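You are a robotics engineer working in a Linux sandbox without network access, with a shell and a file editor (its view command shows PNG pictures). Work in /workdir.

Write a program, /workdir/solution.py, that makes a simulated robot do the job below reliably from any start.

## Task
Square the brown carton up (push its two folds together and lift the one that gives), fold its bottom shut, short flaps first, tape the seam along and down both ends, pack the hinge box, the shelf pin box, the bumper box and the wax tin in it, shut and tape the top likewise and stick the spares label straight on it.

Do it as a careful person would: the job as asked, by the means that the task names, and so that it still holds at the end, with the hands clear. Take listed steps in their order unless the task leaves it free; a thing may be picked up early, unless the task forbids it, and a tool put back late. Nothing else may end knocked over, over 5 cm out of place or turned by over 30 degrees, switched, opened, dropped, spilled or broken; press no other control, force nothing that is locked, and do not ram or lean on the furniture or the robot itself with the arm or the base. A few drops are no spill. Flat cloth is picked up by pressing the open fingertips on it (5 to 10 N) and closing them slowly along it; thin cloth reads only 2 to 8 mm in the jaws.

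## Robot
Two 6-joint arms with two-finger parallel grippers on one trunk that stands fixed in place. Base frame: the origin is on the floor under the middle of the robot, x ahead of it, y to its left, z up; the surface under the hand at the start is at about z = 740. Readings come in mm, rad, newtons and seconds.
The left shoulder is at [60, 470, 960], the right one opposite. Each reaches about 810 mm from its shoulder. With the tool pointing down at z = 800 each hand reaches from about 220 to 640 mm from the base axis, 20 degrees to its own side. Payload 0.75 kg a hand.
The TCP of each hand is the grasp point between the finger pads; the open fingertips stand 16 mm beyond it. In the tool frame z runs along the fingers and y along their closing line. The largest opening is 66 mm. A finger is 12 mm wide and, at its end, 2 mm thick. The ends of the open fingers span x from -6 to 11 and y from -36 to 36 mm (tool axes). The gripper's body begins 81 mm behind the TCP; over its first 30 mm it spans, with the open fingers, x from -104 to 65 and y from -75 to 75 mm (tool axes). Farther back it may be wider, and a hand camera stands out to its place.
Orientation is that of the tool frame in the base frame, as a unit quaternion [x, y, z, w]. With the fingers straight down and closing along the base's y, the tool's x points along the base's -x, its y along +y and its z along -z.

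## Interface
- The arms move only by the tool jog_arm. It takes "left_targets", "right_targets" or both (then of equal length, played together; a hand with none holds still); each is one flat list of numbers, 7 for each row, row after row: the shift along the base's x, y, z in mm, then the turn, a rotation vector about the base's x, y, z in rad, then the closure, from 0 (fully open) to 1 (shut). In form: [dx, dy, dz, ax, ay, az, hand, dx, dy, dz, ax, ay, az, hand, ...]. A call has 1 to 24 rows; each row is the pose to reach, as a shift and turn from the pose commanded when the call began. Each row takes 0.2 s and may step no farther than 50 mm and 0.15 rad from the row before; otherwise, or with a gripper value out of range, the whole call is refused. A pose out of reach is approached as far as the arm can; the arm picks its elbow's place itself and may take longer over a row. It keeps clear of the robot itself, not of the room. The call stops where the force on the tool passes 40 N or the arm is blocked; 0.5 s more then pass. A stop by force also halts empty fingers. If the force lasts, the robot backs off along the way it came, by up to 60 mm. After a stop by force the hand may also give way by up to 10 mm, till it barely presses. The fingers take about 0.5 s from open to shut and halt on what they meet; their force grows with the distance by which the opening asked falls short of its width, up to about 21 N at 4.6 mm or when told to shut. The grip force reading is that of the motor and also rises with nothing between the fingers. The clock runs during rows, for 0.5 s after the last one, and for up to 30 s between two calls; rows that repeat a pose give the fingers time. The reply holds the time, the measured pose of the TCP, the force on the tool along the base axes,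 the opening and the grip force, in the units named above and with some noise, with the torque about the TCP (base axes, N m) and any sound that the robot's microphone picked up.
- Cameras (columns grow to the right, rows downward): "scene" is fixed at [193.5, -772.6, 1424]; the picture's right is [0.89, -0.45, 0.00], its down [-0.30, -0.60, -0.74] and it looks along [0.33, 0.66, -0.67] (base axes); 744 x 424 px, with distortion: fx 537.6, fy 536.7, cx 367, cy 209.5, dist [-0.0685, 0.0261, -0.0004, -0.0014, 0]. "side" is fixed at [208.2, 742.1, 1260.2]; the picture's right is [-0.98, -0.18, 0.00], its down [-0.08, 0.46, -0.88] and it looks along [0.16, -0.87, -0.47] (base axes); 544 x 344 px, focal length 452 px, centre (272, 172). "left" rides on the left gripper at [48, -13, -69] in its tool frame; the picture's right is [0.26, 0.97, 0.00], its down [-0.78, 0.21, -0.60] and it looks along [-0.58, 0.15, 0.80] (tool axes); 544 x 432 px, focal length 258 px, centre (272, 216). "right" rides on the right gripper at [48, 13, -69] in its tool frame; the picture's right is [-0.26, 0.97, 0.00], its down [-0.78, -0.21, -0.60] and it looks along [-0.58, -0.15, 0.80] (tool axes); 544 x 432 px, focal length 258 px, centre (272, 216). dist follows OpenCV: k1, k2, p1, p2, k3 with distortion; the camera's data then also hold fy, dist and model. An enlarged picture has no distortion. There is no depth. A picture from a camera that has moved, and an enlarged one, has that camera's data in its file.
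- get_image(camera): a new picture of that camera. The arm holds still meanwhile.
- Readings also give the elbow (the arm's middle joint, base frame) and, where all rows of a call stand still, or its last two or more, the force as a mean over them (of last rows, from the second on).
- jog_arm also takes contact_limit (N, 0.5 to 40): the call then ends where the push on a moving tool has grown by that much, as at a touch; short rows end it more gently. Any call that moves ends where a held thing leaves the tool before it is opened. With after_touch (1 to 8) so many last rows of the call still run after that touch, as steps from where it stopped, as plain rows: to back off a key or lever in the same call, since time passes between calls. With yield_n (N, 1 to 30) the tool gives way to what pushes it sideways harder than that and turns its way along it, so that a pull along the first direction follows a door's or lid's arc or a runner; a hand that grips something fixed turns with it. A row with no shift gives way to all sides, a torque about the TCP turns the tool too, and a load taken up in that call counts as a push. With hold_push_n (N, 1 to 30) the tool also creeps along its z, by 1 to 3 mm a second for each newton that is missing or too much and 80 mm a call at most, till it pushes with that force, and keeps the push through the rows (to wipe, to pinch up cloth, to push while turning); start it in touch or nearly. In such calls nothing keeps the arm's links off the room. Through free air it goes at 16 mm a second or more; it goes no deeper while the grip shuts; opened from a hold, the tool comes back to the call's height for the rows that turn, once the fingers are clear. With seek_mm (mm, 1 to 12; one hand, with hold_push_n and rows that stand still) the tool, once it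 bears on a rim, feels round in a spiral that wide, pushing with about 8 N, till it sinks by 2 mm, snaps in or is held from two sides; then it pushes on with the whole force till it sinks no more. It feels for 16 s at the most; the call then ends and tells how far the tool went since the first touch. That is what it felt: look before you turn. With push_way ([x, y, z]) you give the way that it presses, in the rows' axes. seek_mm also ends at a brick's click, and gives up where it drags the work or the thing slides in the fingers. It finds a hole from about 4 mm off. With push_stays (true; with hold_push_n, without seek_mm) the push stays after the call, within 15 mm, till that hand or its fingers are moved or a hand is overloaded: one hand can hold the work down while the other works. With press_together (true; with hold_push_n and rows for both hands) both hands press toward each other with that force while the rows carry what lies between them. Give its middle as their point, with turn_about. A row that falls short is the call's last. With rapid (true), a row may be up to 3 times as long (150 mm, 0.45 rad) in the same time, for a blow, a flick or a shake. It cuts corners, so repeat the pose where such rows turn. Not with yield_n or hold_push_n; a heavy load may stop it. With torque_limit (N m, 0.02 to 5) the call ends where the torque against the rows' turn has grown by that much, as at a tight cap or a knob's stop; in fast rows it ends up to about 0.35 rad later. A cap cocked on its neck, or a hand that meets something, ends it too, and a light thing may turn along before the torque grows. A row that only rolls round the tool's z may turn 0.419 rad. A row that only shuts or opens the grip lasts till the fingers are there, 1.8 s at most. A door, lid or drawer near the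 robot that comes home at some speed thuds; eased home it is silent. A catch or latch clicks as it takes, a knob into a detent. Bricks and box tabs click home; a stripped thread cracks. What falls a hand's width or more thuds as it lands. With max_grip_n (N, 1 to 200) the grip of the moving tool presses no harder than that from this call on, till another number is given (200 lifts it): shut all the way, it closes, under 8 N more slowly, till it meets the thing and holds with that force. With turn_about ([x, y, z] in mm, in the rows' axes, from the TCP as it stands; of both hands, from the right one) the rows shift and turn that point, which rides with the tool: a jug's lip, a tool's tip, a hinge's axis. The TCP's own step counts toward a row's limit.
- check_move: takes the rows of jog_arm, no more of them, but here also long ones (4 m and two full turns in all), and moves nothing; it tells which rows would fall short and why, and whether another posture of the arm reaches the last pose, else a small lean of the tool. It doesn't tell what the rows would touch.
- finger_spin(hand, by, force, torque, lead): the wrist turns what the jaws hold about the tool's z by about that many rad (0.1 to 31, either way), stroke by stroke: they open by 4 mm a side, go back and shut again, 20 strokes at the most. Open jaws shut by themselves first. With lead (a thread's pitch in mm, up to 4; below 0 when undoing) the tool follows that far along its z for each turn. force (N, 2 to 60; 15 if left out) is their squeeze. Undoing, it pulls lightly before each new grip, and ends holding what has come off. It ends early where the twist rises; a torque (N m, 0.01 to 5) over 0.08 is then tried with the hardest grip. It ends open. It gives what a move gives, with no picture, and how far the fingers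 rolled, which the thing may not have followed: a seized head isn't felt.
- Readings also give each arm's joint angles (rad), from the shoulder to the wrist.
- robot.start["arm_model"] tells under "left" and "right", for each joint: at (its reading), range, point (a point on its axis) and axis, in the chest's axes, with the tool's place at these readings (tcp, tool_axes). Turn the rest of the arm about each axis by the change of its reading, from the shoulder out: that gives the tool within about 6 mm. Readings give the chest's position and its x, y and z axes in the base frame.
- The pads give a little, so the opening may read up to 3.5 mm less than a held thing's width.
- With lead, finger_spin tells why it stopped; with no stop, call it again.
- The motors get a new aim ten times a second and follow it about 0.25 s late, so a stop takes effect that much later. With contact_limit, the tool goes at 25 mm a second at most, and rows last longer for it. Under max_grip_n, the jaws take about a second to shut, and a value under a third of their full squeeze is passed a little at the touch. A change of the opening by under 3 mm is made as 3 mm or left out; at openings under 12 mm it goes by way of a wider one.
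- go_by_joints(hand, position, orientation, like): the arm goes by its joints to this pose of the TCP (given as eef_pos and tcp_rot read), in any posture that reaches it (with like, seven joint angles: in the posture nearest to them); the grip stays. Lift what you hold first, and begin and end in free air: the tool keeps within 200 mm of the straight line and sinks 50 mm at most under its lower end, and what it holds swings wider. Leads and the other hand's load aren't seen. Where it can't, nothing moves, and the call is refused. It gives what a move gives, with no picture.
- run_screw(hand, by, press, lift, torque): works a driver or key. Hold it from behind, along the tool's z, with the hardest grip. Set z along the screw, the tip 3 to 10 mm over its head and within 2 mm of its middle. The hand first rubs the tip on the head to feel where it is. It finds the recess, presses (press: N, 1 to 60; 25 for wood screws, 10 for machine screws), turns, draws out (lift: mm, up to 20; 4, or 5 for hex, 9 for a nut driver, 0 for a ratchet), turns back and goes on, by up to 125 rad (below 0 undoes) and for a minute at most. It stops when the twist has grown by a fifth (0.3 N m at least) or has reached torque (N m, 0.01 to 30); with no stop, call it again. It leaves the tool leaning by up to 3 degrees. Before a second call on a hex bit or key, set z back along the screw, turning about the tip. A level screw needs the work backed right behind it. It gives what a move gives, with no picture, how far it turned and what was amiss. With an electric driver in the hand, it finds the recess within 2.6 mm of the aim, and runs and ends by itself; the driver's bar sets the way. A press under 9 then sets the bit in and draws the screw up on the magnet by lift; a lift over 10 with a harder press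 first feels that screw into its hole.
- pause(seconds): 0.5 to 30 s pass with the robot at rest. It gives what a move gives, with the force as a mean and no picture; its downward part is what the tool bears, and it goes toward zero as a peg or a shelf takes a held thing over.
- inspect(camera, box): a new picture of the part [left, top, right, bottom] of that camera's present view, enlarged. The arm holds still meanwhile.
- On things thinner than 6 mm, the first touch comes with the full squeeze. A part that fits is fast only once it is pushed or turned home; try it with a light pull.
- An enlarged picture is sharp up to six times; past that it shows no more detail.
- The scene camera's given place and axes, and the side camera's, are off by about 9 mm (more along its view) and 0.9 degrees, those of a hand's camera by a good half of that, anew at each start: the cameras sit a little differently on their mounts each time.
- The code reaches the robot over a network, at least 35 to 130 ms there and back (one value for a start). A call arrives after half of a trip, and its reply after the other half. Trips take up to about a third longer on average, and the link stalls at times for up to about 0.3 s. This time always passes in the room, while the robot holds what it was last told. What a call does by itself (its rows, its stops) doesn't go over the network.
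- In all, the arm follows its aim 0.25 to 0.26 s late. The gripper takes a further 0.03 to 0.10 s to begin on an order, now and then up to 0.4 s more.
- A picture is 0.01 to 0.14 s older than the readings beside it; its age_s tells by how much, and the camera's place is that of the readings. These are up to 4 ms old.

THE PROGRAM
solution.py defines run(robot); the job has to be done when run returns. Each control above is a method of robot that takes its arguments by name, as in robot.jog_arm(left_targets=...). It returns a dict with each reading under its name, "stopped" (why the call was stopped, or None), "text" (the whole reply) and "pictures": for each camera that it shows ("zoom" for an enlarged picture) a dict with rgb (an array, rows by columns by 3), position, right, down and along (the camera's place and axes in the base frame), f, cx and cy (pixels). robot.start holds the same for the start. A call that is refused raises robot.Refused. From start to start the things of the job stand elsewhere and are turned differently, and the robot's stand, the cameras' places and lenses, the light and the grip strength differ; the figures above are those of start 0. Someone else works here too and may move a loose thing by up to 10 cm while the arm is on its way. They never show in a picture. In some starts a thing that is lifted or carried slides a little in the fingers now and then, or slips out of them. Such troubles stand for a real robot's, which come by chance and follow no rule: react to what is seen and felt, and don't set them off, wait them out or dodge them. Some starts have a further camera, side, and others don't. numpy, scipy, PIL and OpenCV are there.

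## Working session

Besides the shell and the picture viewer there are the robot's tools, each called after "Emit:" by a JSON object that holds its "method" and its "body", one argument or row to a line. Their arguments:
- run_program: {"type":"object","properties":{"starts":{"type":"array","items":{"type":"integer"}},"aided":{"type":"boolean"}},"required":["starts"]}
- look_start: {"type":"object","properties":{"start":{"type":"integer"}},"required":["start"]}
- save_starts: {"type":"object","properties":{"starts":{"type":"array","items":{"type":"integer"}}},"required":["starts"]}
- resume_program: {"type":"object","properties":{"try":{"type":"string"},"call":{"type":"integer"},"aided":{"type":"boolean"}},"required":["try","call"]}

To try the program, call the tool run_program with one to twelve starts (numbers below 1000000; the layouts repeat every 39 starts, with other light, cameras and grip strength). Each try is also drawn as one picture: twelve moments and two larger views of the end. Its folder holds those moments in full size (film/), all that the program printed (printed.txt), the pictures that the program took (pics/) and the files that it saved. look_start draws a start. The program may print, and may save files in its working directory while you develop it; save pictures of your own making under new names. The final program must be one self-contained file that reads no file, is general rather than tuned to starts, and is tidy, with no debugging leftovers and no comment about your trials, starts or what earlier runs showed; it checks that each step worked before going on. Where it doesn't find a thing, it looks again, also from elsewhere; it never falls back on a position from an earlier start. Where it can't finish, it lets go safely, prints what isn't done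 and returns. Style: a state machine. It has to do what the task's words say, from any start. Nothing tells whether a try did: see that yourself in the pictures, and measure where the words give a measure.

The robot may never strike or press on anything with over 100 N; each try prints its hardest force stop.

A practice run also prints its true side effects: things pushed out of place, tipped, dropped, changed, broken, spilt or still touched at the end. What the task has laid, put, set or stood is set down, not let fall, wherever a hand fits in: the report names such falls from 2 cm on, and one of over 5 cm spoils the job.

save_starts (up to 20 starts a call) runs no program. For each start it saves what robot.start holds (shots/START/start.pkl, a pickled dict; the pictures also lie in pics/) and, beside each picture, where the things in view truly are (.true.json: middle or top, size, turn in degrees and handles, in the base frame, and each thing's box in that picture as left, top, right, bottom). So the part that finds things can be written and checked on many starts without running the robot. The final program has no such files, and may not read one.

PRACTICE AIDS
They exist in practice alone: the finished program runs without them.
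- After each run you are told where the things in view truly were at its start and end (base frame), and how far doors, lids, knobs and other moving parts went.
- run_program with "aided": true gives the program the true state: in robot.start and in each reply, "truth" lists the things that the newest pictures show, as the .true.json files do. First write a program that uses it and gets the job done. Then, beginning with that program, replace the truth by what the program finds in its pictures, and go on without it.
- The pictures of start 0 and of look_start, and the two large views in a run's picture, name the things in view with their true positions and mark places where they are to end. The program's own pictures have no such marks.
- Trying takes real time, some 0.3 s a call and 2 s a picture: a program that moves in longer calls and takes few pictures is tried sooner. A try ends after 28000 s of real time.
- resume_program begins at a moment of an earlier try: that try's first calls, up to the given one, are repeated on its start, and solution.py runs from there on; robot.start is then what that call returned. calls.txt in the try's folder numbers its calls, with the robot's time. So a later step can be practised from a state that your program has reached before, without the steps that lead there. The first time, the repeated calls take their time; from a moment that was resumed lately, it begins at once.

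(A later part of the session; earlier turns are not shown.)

```bash
cd /workdir; wc -l src/*.py; cat src/a_core.py src/b_vision.py
```

```text
   393 src/a_core.py
   277 src/b_vision.py
   354 src/c_world.py
   132 src/d_worker.py
   316 src/e_prepare.py
   349 src/f_erect.py
   129 src/g_close.py
   156 src/h_tape.py
    99 src/i_pack.py
   124 src/j_label.py
   136 src/z_job.py
  2465 total
"""Set a flat carton up, pack it, tape it and label it, with two arms and their hand cameras.

The arms are first calibrated from pictures of the table, and the things are found in the same pictures.
A state machine (`Job`) then looks at the carton after every step and picks the step that it needs next:

    clear, drag, crack, square, stand                   make room, square the carton up, stand it bottom up
    fold_short, fold_long, fetch_gun, lay_tape, spin    shut and tape the end that is up, half a seam at a time
    roll, stand, flare, relay, pack                     turn the carton over and pack the goods
    fetch_label, stick_label, finish                    after the top has been shut and taped likewise
    recover, seek, put_back, return_gun                 after a step that did not work

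Lengths are in mm, forces in N, joint angles in rad and other angles in degrees. A pose is (position, axes).
"""

import copy
import itertools
from collections import Counter, namedtuple
from contextlib import suppress

import cv2
import numpy as np
from scipy.spatial.transform import Rotation

LEFT, RIGHT = "left", "right"
HANDS = (LEFT, RIGHT)
SIDE = {LEFT: 1, RIGHT: -1}
TABLE = 740.0


class Failure(Exception):
    """A step did not work."""


class Stopped(Failure):
    """The robot ended a move by itself: it met something, or lost what it held."""


# ------------------------------------------------------------------ geometry

def vec(*values):
    return np.array(values, float)


EX, EY, EZ = np.eye(3)
ZERO = np.zeros(3)
DOWN = np.diag([-1.0, 1.0, -1.0])


def unit(v):
    return np.asarray(v, float) / np.linalg.norm(v)


def turn(rotvec):
    return cv2.Rodrigues(np.asarray(rotvec, float))[0]


def turn_of(matrix):
    return Rotation.from_matrix(matrix).as_rotvec()


def rx(degrees):
    return turn(EX * np.radians(degrees))


def ry(degrees):
    return turn(EY * np.radians(degrees))


def rz(degrees):
    return turn(EZ * np.radians(degrees))


def frame(z, y):
    """Axes with this z and a y as near as can be to the given one."""
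    z = unit(z)
    y = unit(y - z * np.dot(y, z))
    return np.column_stack([np.cross(y, z), y, z])


def heading(v):
    return np.degrees(np.arctan2(v[1], v[0]))


def wrap(angle, period=2 * np.pi):
    return (angle + period / 2) % period - period / 2


def blend(a, b, k):
    """The pose at the share k of the way from pose a to pose b."""
    return a[0] + k * (b[0] - a[0]), turn(k * turn_of(b[1] @ a[1].T)) @ a[1]


def apart(a, b):
    """Distance and angle between two poses."""
    return np.linalg.norm(a[0] - b[0]), np.arccos(np.clip((np.trace(a[1].T @ b[1]) - 1) / 2, -1, 1))


def dense(way):
    """A way of poses with more poses in between."""
    poses = way[:1]
    for a, b in zip(way, way[1:]):
        distance, angle = apart(a, b)
        poses += [blend(a, b, k) for k in np.linspace(0, 1, 2 + int(max(distance / 35, angle / 0.25)))[1:]]
    return poses


def shifted(pose, shift):
    return pose[0] + shift, pose[1]


def lean(back, degrees):
    """Tool axes that lean from upright toward a level direction, with the camera underneath."""
    return frame(-EZ - np.tan(np.radians(degrees)) * back, np.cross(back, EZ))


def tip_at(point, R, x=10.0, y=0.0):
    """The pose with these axes that brings a point of the fingertips' plane to a place."""
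    return point - R @ vec(x, y, 16), R


def eye(target, distance, azimuth, tilt, roll=0):
    """The pose from which a hand's camera sees a target from this side, past the fingertips."""
    sight = lean(rz(azimuth) @ EX, tilt) @ rz(roll)
    R = sight @ ry(22)
    return target - distance * sight[:, 2] - R @ vec(48, 0, -69), R


def held(pose, hold):
    """Where the hand is if a thing has this pose; hold is the hand's pose in the thing's frame."""
    return pose[0] + pose[1] @ hold[0], pose[1] @ hold[1]


def closure(opening):
    return float(np.clip(1 - opening / 66, 0, 1))


def inverse(pose):
    return -pose[1].T @ pose[0], pose[1].T


# ---------------------------------------------------------------------- arms

class Arm:
    """Kinematics, calibration and servo model of one arm.

    Joint vectors are motor readings. The robot's rows refer to the nominal
    chain; `pose` and `solve` refer to the calibrated one."""

    UPPER, FORE, HAND = np.hypot(60, 300), 300.0, 199.7
    LIMITS = np.array([[-3.05, -1.81, 0.55, -3.05, -1.83, -3.05], [3.05, 1.22, 3.0, 3.05, 2.19, 3.05]])
    STIFFNESS = vec(65, 400, 400, 70, 120, 50)
    SAG = vec(0, 0.0023, 0.0023, 0.013, 0.009, 0.006)
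    STICTION = vec(0.004, 0.009, 0.007, 0.004, 0.002, 0.004)
    TOOL = np.array([[0.0, 0, 1], [0, 1, 0], [-1, 0, 0]])

    def __init__(self, hand):
        self.hand = hand
        self.sense = -SIDE[hand]
        self.shoulder = vec(60, 470 * SIDE[hand], 960)
        self.errors = np.zeros(18)  # joint offsets, base shift and tilt, camera shift and tilt
        self.q = self.command = self.goal = None
        self.slip = np.zeros(6)
        self.grip = 0.0
        self.load = ZERO
        self.carried = np.zeros((0, 3))  # points on what the hand holds
        self.table_tone = None

    @property
    def aim(self):
        return self.pose(self.goal)

    def unload(self):
        self.load, self.carried = ZERO, np.zeros((0, 3))

    def chain(self, q):
        """Nominal TCP, tool axes, and each joint's point and axis."""
        s = self.sense
        points, axes, at, R = [], [], self.shoulder, np.eye(3)
        links = ((s * EZ, q[0], ZERO), (EY, q[1], vec(60, 0, 300)), (EY, q[2] - np.pi / 2, self.FORE * EX),
                 (s * EX, q[3], ZERO), (EY, q[4], ZERO), (s * EX, q[5], self.HAND * EX))
        for axis, angle, link in links:
            points.append(at)
            axes.append(R @ axis)
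            R = R @ turn(axis * angle)
            at = at + R @ link
        return at, R @ self.TOOL, np.array(points), np.array(axes)

    def pose(self, q=None, errors=None):
        e = self.errors if errors is None else errors
        p, R = self.chain((self.q if q is None else q) + e[:6])[:2]
        tilt = turn(e[9:12])
        return self.shoulder + e[6:9] + tilt @ (p - self.shoulder), tilt @ R

    def solutions(self, p, R):
        """The two wrist postures for a pose; none if it is out of reach."""
        tilt = turn(self.errors[9:12])
        R = tilt.T @ R
        w = tilt.T @ (p - self.shoulder - self.errors[6:9]) - R[:, 2] * self.HAND
        cos_elbow = (w @ w - self.UPPER ** 2 - self.FORE ** 2) / (2 * self.UPPER * self.FORE)
        if abs(cos_elbow) > 1:
            return []
        elbow, bend, waist = np.arccos(cos_elbow), np.arctan2(60, 300), np.arctan2(w[1], w[0])
        lift = (np.arctan2(np.hypot(w[0], w[1]), w[2]) - bend
                - np.arctan2(self.FORE * np.sin(elbow), self.UPPER + self.FORE * np.cos(elbow)))
        M = (turn(EZ * waist) @ turn(EY * (lift + elbow + bend - np.pi / 2))).T @ R @ self.TOOL.T
        s = self.sense
        return [wrap(vec(s * waist, lift, elbow + bend, s * np.arctan2(k * M[1, 0], -k * M[2, 0]),
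                         k * np.arccos(np.clip(M[0, 0], -1, 1)), s * np.arctan2(k * M[0, 1], k * M[0, 2]))
                     - self.errors[:6]) for k in (1, -1)]

    def track(self, poses, q):
        """Joint angles along poses, going on from q without a jump; None if out of reach."""
        out = []
        for p, R in poses:
            options = [q + wrap(s - q) for s in self.solutions(p, R)]
            if not options:
                return None
            q = min(options, key=lambda s: np.abs(s - q).sum())
            out.append(q)
        return np.array(out)

    def margin(self, Q):
        """How far a joint track stays from the joint limits and from the straight wrist."""
        if Q is None:
            return -9.0
        Q = np.atleast_2d(Q)
        return min((Q - self.LIMITS[0]).min(), (self.LIMITS[1] - Q).min(), (Q[:, 4] * np.sign(Q[0, 4])).min() - 0.1)

    def between(self, postures):
        """A joint track through postures, in steps that fit into a row each."""
        track = [postures[0]]
        for a, b in zip(postures, postures[1:]):
            poses = [self.chain(q)[:2] for q in np.linspace(a, b, 7)]
            rows = max(6 * max(d / 42, angle / 0.135) for d, angle in map(apart, poses, poses[1:]))
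            track += list(np.linspace(a, b, int(max(rows, np.abs(b - a).max() / 0.2)) + 2)[1:])
        return np.array(track)

    def lead(self, q, force=ZERO):
        """How far the command must run ahead of q against gravity and friction, and to exert a force."""
        p, R, points, axes = self.chain(q)
        elbow, wrist = points[2], points[3]
        masses = ((0.8, (self.shoulder + elbow) / 2, 2), (0.9, (elbow + wrist) / 2, 3), (0.3, wrist, 3),
                  (0.75, p + R @ vec(-15, 0, -110), 6))
        weight = sum(9.81e-3 * m * np.cross(axes, c - points)[:, 2] * (np.arange(6) < n) for m, c, n in masses)
        push = np.cross(axes, p - points) @ (force + self.load) / 1000
        return self.SAG * weight + self.STICTION * self.slip + push / self.STIFFNESS


class Rig:
    """The robot in the calibrated frame."""

    def __init__(self, robot):
        self.robot = robot
        self.arms = {h: Arm(h) for h in HANDS}
        self.reply = None
        self.read(robot.start)
        for arm in self.arms.values():
            self.rebase(arm)

    def read(self, reply):
        if "left_joint angles" not in reply:
            return reply
        self.reply = reply
        for h, arm in self.arms.items():
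            arm.q = np.delete(np.array(reply[h + "_joint angles"], float), 2)
        return reply

    @staticmethod
    def rebase(arm):
        """The hand is free: what it was told follows from where it is."""
        arm.command = arm.q + arm.lead(arm.q)
        arm.goal = arm.q

    def pose(self, hand):
        return self.arms[hand].pose()

    def force(self, hand):
        return np.array(self.reply[hand + "_wrist_force"], float)

    def opening(self, hand):
        return self.reply[hand + "_opening"]

    def play(self, commands, **options):
        """Send joint commands, equally many for each hand."""
        poses = {h: [self.arms[h].chain(q)[:2] for q in [self.arms[h].command, *Q]] for h, Q in commands.items()}
        limit = 2.9 if options.get("rapid") else 0.97
        rows = {h: [] for h in commands}
        for i in range(len(next(iter(commands.values())))):
            gaps = [apart(P[i], P[i + 1]) for P in poses.values()]
            n = max(1, int(np.ceil(max(max(d / 50, a / 0.15) for d, a in gaps) / limit)))
            for h, P in poses.items():
                rows[h] += [blend(P[i], P[i + 1], k / n) for k in range(1, n + 1)]
        origin = {h: P[0] for h, P in poses.items()}
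        for first in range(0, len(next(iter(rows.values()))), 24):
            targets = {}
            for h, P in rows.items():
                p0, R0 = origin[h]
                part = P[first:first + 24]
                targets[h + "_targets"] = [float(x) for p, R in part
                                           for x in (*(p - p0), *turn_of(R @ R0.T), self.arms[h].grip)]
                origin[h] = part[-1]
            stopped = self.read(self.robot.jog_arm(**targets, **options))["stopped"]
            if stopped:
                for h in commands:
                    self.arms[h].command = self.arms[h].goal = self.arms[h].q
                raise Stopped(stopped)
        for h, Q in commands.items():
            self.arms[h].command = Q[-1]

    def follow(self, tracks, forces=None, free=True, rest=1, **options):
        """Run joint tracks. forces: what each hand is to exert, one vector or one for each point of its track."""
        commands = {}
        for h, Q in tracks.items():
            arm = self.arms[h]
            F = np.broadcast_to((forces or {}).get(h, ZERO), (len(Q), 3))
            last, out = arm.goal if forces and h in forces else arm.q, []
            for q, f in zip(Q, F):
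                arm.slip, last = np.clip(arm.slip + (q - last) / 0.002, -1, 1), q
                out.append(q + arm.lead(q, f))
            commands[h] = out + out[-1:] * rest
        self.play(commands, **options)
        for h, Q in tracks.items():
            if free and not forces:
                self.rebase(self.arms[h])
            self.arms[h].goal = Q[-1]

    def move(self, ways, step=35.0, forces=None, **options):
        """Move in straight lines through waypoints (pose lists of equal length), the hands in step.

        forces: for each hand one vector, or one for the start and one for each waypoint."""
        ways = {h: [self.arms[h].aim, *way] for h, way in ways.items()}
        shares = []
        for i in range(len(next(iter(ways.values()))) - 1):
            gaps = [apart(way[i], way[i + 1]) for way in ways.values()]
            n = max(1, int(np.ceil(max(max(d / step, a / min(0.13, step / 150)) for d, a in gaps))))
            shares += [(i, k / n) for k in range(1, n + 1)]
        tracks, pushes = {}, {}
        for h, way in ways.items():
            arm = self.arms[h]
            tracks[h] = arm.track([blend(way[i], way[i + 1], k) for i, k in shares], arm.q)
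            if tracks[h] is None or (tracks[h] < arm.LIMITS[0] - 0.02).any() or (tracks[h] > arm.LIMITS[1] + 0.02).any():
                raise Failure(f"the {h} arm cannot reach {np.round(way[-1][0])}")
            if forces and h in forces:
                F = np.broadcast_to(forces[h], (len(way), 3))
                pushes[h] = np.array([F[i] + k * (F[i + 1] - F[i]) for i, k in shares])
        self.follow(tracks, pushes, **options)
        for h in ways.keys() - pushes.keys():
            if apart(self.pose(h), ways[h][-1])[0] > 35:
                raise Failure(f"the {h} hand is held up")

    def place(self, goals, within=2.0, tries=2, **options):
        """Bring free hands to poses and correct what is left."""
        for _ in range(tries + 1):
            self.move({h: [goal] for h, goal in goals.items()}, **options)
            gaps = {h: apart(self.pose(h), goal) for h, goal in goals.items()}
            goals = {h: goal for h, goal in goals.items() if gaps[h][0] > within or gaps[h][1] > within / 100}
            if not goals:
                return

    def lift_off(self, shifts, step=15):
        """Stop pressing, so that nothing is dragged along, and then move the hands by shifts from where they are."""
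        for h in shifts:
            self.arms[h].goal = self.arms[h].q
        self.move({h: [shifted(self.pose(h), shift) for shift in (ZERO, *way)] for h, way in shifts.items()}, step)

    def sweep(self, routes):
        """Go by the joints through postures, which is for free air only; a straight wrist is passed in one quick row."""
< truncated lines 381-386 >
...- after[4])
                    near[4] = 0.21 * np.sign(before[4])
                    self.interpolate({h: [*route[1:flips[0]], near]})
                    self.follow({h: [arm.q - 2 * near[4] * np.eye(6)[4]]}, rapid=True)
                    route = [after, *route[flips[0]:]]
                routes[h] = route[1:]
            self.interpolate(routes)
            routes = {h: route[-1:] for h, route in routes.items() if np.abs(self.arms[h].q - route[-1]).max() > 0.25}
            if not routes:
                return
        raise Failure("an arm did not get to its posture")

    def interpolate(self, routes):
        tracks = {h: self.arms[h].between([self.arms[h].q, *route])[1:] for h, route in routes.items()}
        rows = max(map(len, tracks.values()))
        self.follow({h: Q[np.minimum(np.arange(rows), len(Q) - 1)] for h, Q in tracks.items()})

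    def grip(self, closures, **options):
        for h, closure in closures.items():
            self.arms[h].grip = closure
        self.play({h: [self.arms[h].command] * 2 for h in closures}, **options)


# ------------------------------------------------------------------ pictures

def corners(*spans):
    """The corners of the box with these spans along x, y and z."""
    return np.array(list(itertools.product(*spans)), float)


def drum(x, y, radius, heights):
    """Points round an upright cylinder."""
    return np.array([(x + radius * np.cos(a), y + radius * np.sin(a), z)
                     for a in np.linspace(0, 2 * np.pi, 24, endpoint=False) for z in heights])


def finger(opening, side):
    """Points that enclose one finger, in the tool frame."""
    inner = side * opening / 2
    return np.vstack([corners((-3, 10), (inner, inner + side * 3), (16,)),
                      corners((-36, 25), (inner, inner + side * 38), (-62,))])


SHADES = (  # colour, and the mean and spread of warmth and of distance from green, against the table's
    ("table", (0.03, 0.0), (0.11, 0.04)), ("grey", (0.01, 0.165), (0.09, 0.04)), ("card", (0.35, 0.14), (0.09, 0.045)),
    ("tape", (0.8, 0.07), (0.13, 0.08)), ("tape", (1.22, -0.02), (0.15, 0.07)),
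    ("yellow", (1.15, -0.5), (0.3, 0.15)), ("yellow", (0.55, -0.17), (0.13, 0.06)),
    ("blue", (-0.55, 0.17), (0.13, 0.09)), ("red", (0.55, 0.72), (0.2, 0.15)), ("green", (-0.02, -0.4), (0.15, 0.08)))


class View:
    """A picture of a hand camera, placed by the arm's calibration."""

    def __init__(self, arm, picture, opening):
        self.arm, self.q, self.opening = arm, arm.q, opening
        self.rgb, self.f, self.centre = picture["rgb"], picture["f"], vec(picture["cx"], picture["cy"]) - 0.5
        p, R = arm.chain(arm.q)[:2]
        axes = Rotation.from_matrix(np.column_stack([picture[k] for k in ("right", "down", "along")])).as_matrix()
        self.mount = R.T @ (picture["position"] - p), R.T @ axes
        self.settle()

    def placed(self, errors):
        p, R = self.arm.pose(self.q, errors)
        return p + R @ (self.mount[0] + errors[12:15]), R @ turn(errors[15:18]) @ self.mount[1]

    def settle(self):
        """Take the arm's present calibration over."""
        self.at, self.axes = self.placed(self.arm.errors)
        self.shares, self.known = None, {}
        p, R = self.arm.pose(self.q)
        self.hidden = cv2.dilate(self.paint([p + finger(self.opening, s) @ R.T for s in (1, -1)]), np.ones((15, 15))) > 0

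    def project(self, points):
        local = (points - self.at) @ self.axes
        return self.centre + self.f * local[..., :2] / np.maximum(local[..., 2:], 5)

    def rays(self, pixels):
        """Unit directions in the camera's own axes."""
        local = np.insert((pixels - self.centre) / self.f, 2, 1, axis=-1)
        return local / np.linalg.norm(local, axis=-1, keepdims=True)

    def outlines(self, solids):
        """The outlines of convex solids, as far as they are in front of the camera, in sixteenths of a pixel."""
        for points in solids:
            depth = (points - self.at) @ self.axes[:, 2] - 10
            if depth.max() <= 0:
                continue
            if depth.min() < 0:
                near, far = points[depth <= 0], points[depth > 0, None]
                share = depth[depth > 0, None] / (depth[depth > 0, None] - depth[depth <= 0])
                points = np.vstack([far[:, 0], (far + share[..., None] * (near - far)).reshape(-1, 3)])
            yield cv2.convexHull((self.project(points) * 16).round().astype(np.int32))

    def paint(self, solids):
        """A mask of what these convex solids cover."""
        mask = np.zeros(self.rgb.shape[:2], np.uint8)
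        for outline in self.outlines(solids):
            cv2.fillConvexPoly(mask, outline, 1, shift=4)
        return mask

    def tones(self):
        """For each pixel: how warm it is, how far from green, and how bright, all as logarithms."""
        r, g, b = np.moveaxis(np.log(cv2.GaussianBlur(self.rgb.astype(np.float32), (0, 0), 0.8) + 6), 2, 0)
        r = r + np.interp(r, np.log((250, 258)), (0, 0.1)).astype(np.float32)  # red at the top of its range is brighter than it reads
        return np.dstack([0.6 * (r - g) - 0.8 * (b - g), 0.8 * (r - g) + 0.6 * (b - g), (r + g + b) / 3])

    def evidence(self, own, maybe=()):
        """1 where a pixel has one of the own colours, -1 where it has not, 0 where that tells nothing."""
        if self.shares is None:
            tones = self.tones() - self.arm.table_tone
            cost = np.array([(((tones[..., :2] - mean) / spread) ** 2).sum(2) for _, mean, spread in SHADES], np.float32)
            odds, self.shares = np.exp((cost.min(0) - cost) / 2), {}
            for (colour, *_), share in zip(SHADES, (odds / odds.sum(0)).astype(np.float16)):
                self.shares[colour] = self.shares.get(colour, 0) + share
            grey, bright = self.shares.pop("grey"), np.clip(tones[..., 2] / 0.2 + 0.5, 0, 1)
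            self.shares.update(white=grey * bright, dark=grey * (1 - bright))
            self.lit = np.clip((tones[..., 2] + 1.9) / 0.4, 0, 1) * ~self.hidden
        if (own, maybe) not in self.known:
            plus, zero = (sum(self.shares[c].astype(np.float32) for c in group) for group in (own, maybe))
            self.known[own, maybe] = ((2 * plus + zero - 1) * self.lit).astype(np.float32)
        return self.known[own, maybe]

    def total(self, solids, image):
        """The sum of an image over what the solids cover."""
        outlines = list(self.outlines(solids))
        if not outlines:
            return 0.0
        points = np.vstack(outlines)[:, 0] // 16
        low = np.maximum(points.min(0) - 1, 0)
        part = image[low[1]:max(points[:, 1].max() + 2, 0), low[0]:max(points[:, 0].max() + 2, 0)]
        if not part.size:
            return 0.0
        mask = np.zeros(part.shape, np.uint8)
        for outline in outlines:
            cv2.fillConvexPoly(mask, outline - low * 16, 1, shift=4)
        return cv2.mean(part, mask)[0] * cv2.countNonZero(mask)

    def from_above(self, image, grid):
        """An image of this view resampled at a grid of points; zero where they are not seen."""
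        pixels = self.project(grid).astype(np.float32)
        pixels[(grid - self.at) @ self.axes[:, 2] < 50] = -99
        return cv2.remap(image, pixels, None, cv2.INTER_LINEAR)


def level_grid(xs, ys, z):
    return np.dstack([*np.meshgrid(xs, ys, indexing="ij"), np.full((len(xs), len(ys)), z)])


# --------------------------------------------------------------- calibration

def features(view):
    """Pixels and descriptors of features, found in the picture as it is and as seen from above."""
    sift, pitch = cv2.SIFT_create(contrastThreshold=0.012), 0.8
    grey, clear = cv2.cvtColor(view.rgb, cv2.COLOR_RGB2GRAY), (~view.hidden).astype(np.uint8)
    grid = level_grid(np.arange(200, 820, pitch), np.arange(-600, 400, pitch), TABLE + 10)
    near = np.linalg.norm(grid - view.at, axis=2) < 600
    pixels, descriptors = [], []
    for flat in (False, True):
        image, mask = grey, clear
        if flat:
            image, mask = view.from_above(grey, grid), cv2.erode(view.from_above(clear, grid) * near, np.ones((9, 9)))
        points, found = sift.detectAndCompute(image, mask)
        if points:
            spots = np.array([point.pt for point in points]) - 0.25
            pixels.append(view.project(grid[0, 0] + pitch * spots[:, ::-1] @ np.eye(2, 3)) if flat else spots)
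            descriptors.append(np.sqrt(found / found.sum(1, keepdims=True)))
    return (np.vstack(pixels), np.vstack(descriptors)) if pixels else None


def matches(views):
    """Features seen twice: the two views' numbers and the two pixels of each."""
    found, rows = [features(view) for view in views], []
    for i, j in itertools.combinations([k for k, f in enumerate(found) if f and len(f[0]) > 20], 2):
        likeness = found[i][1] @ found[j][1].T
        best = likeness.argmax(1)
        second, first = (1 - np.partition(likeness, -2, 1)[:, -2:]).T
        keep = (first < 0.64 * second) & (likeness.argmax(0)[best] == np.arange(len(best)))
        a, b = found[i][0][keep], found[j][0][best[keep]]
        if len(a) >= 12:
            flat = [(u - views[k].centre) / views[k].f for k, u in ((i, a), (j, b))]
            fits = cv2.findEssentialMat(*flat, np.eye(3), cv2.RANSAC, 0.999, 1.5 / views[i].f)[1]
            if fits is not None and fits.sum() >= 12:
                rows += [(i, j, *u, *v) for u, v, ok in zip(a, b, fits.ravel()) if ok]
    rows = np.array(rows).reshape(-1, 6)
    return rows[:, :2].astype(int), rows[:, 2:].reshape(-1, 2, 2)


def calibrate(views):
    """Find the errors of both arms from what their cameras saw twice; returns the points seen."""
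    pairs, pixels = matches(views)
    if len(pairs) < 600:
        raise Failure("the cameras see too little to calibrate the arms")
    spread = np.repeat([0.012, 0.05, 2.5, 0.009, 6.0, 0.011], 3)
    rays, owners = views[0].rays(pixels), [HANDS.index(view.arm.hand) for view in views]

    def sights(x):
        errors = x.reshape(2, -1) * spread
        at, axes = map(np.array, zip(*[view.placed(errors[k]) for view, k in zip(views, owners)]))
        return at[pairs], np.einsum("nkij,nkj->nki", axes[pairs], rays)

    def misses(x):
        at, way = sights(x)
        base = at[:, 1] - at[:, 0]
        return (views[0].f * (np.cross(way[:, 0], way[:, 1]) * base).sum(1)
                / np.linalg.norm(np.cross(base[:, None], way), axis=(1, 2)))

    x = np.zeros(36)
    for scale in (30, 20, 20, 10, 10, 5, 5, 3, 2, 2, 1, 1, 1, 0.7, 0.7):
        miss = misses(x)
        slopes = np.array([misses(x + 1e-4 * d) - miss for d in np.eye(36)]) / 1e-4
        weights = 0.5 / (1 + (miss / scale) ** 2) ** 2 / scale ** 2
        x = x - np.linalg.solve(slopes * weights @ slopes.T + np.eye(36), slopes @ (weights * miss) + x)
    good = np.abs(misses(x)) < 1
    if good.mean() < 0.5:
        raise Failure("the calibration of the arms does not fit the pictures")
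    for view, k in zip(views, owners):
        view.arm.errors = x.reshape(2, -1)[k] * spread
        view.settle()
    at, way = (a[good] for a in sights(x))
    wide = (way[:, 0] * way[:, 1]).sum(1) < np.cos(0.3)
    across = np.eye(3) - way[wide, :, :, None] * way[wide, :, None, :]
    return np.linalg.solve(across.sum(1), np.einsum("nkij,nkj->ni", across, at[wide])[..., None])[..., 0]


def table_tone(views):
    """The colour of the table as this camera renders it."""
    patch = [corners((260, 600), (-550, 300), (TABLE,))]
    tones = np.vstack([view.tones()[(view.paint(patch) > 0) & ~view.hidden][::7] for view in views])
    tone = vec(0.03, -0.16, 0)
    for _ in range(5):
        tone = np.median(tones[(np.abs(tones - tone)[:, :2] < (0.2, 0.06)).all(1)], axis=0)
    return tone.astype(np.float32)


# ------------------------------------------------------------ finding things

def placed(solids, x, y, yaw, z=TABLE):
    """Solids given about their foot, put at a place."""
    R = rz(yaw)
    return [vec(x, y, z) + points @ R.T for points in solids]


def climb(score, start, steps, rounds=5):
    """Pattern search for the top of a score; the steps halve in each round."""
    x, steps = np.array(start, float), np.array(steps, float)
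    best = score(x)
    for _ in range(rounds):
        for _ in range(12):
            before = x
            for step in np.diag(steps)[steps > 0]:
                for trial in (x + step, x - step):
                    if (value := score(trial)) > best:
                        x, best = trial, value
                        break
            if x is before:
                break
            if (value := score(2 * x - before)) > best:
                x, best = 2 * x - before, value
        steps = steps / 2
    return x, best


def fit(views, shape, colours, starts, steps, rounds=5, backdrop=None, inertia=0):
    """The values for which shape(*values) covers the colours best, and how well it does, from -1 to 1.

    With a backdrop, only the pixels in front of that solid count.
    inertia: how many pixels it takes to draw a value one unit away from the first start."""
    images = [view.evidence(*colours) * (1 if backdrop is None else view.paint([backdrop])) for view in views]

    def score(values):
        solids = shape(*values)
        return sum(view.total(solids, image) for view, image in zip(views, images)) - (inertia * np.abs(values - expected)).sum()

    expected = vec(*starts[0])
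    starts = sorted(np.array(starts, float), key=score, reverse=True)[:3]
    rough = max((climb(score, start, steps, 2) for start in starts), key=lambda result: result[1])[0]
    values, best = climb(score, rough, np.array(steps) / 4, rounds - 2)
    seen = sum(view.total(shape(*values), np.abs(image)) for view, image in zip(views, images))
    return values, best / max(seen, 150)


def likely_places(views, solids, colours, yaws, region):
    """For each yaw, the place within the region where the top of a thing matches the pictures best."""
    pitch, top = 4.0, max(points[:, 2].max() for points in solids)
    grid = level_grid(np.arange(60, 860, pitch), np.arange(-860, 620, pitch), TABLE + top)
    plan = sum(view.from_above(view.evidence(*colours), grid) for view in views)
    plan /= 0.5 + sum(view.from_above(np.abs(view.evidence(*colours)), grid) for view in views)
    allowed = region(grid[..., :2])
    reach = int(max(np.hypot(*points[:, :2].T).max() for points in solids) / pitch) + 1
    places = []
    for yaw in yaws:
        kernel = np.zeros((2 * reach + 1,) * 2, np.float32)
        for points in solids:
            outline = ((points @ rz(yaw).T)[:, 1::-1] / pitch + reach).round().astype(np.int32)
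            cv2.fillConvexPoly(kernel, cv2.convexHull(outline), 1)
        match = np.where(allowed, cv2.filter2D(plan, -1, kernel, borderType=cv2.BORDER_CONSTANT), -np.inf)
        places.append((*grid.reshape(-1, 3)[match.argmax(), :2], yaw))
    return places
```

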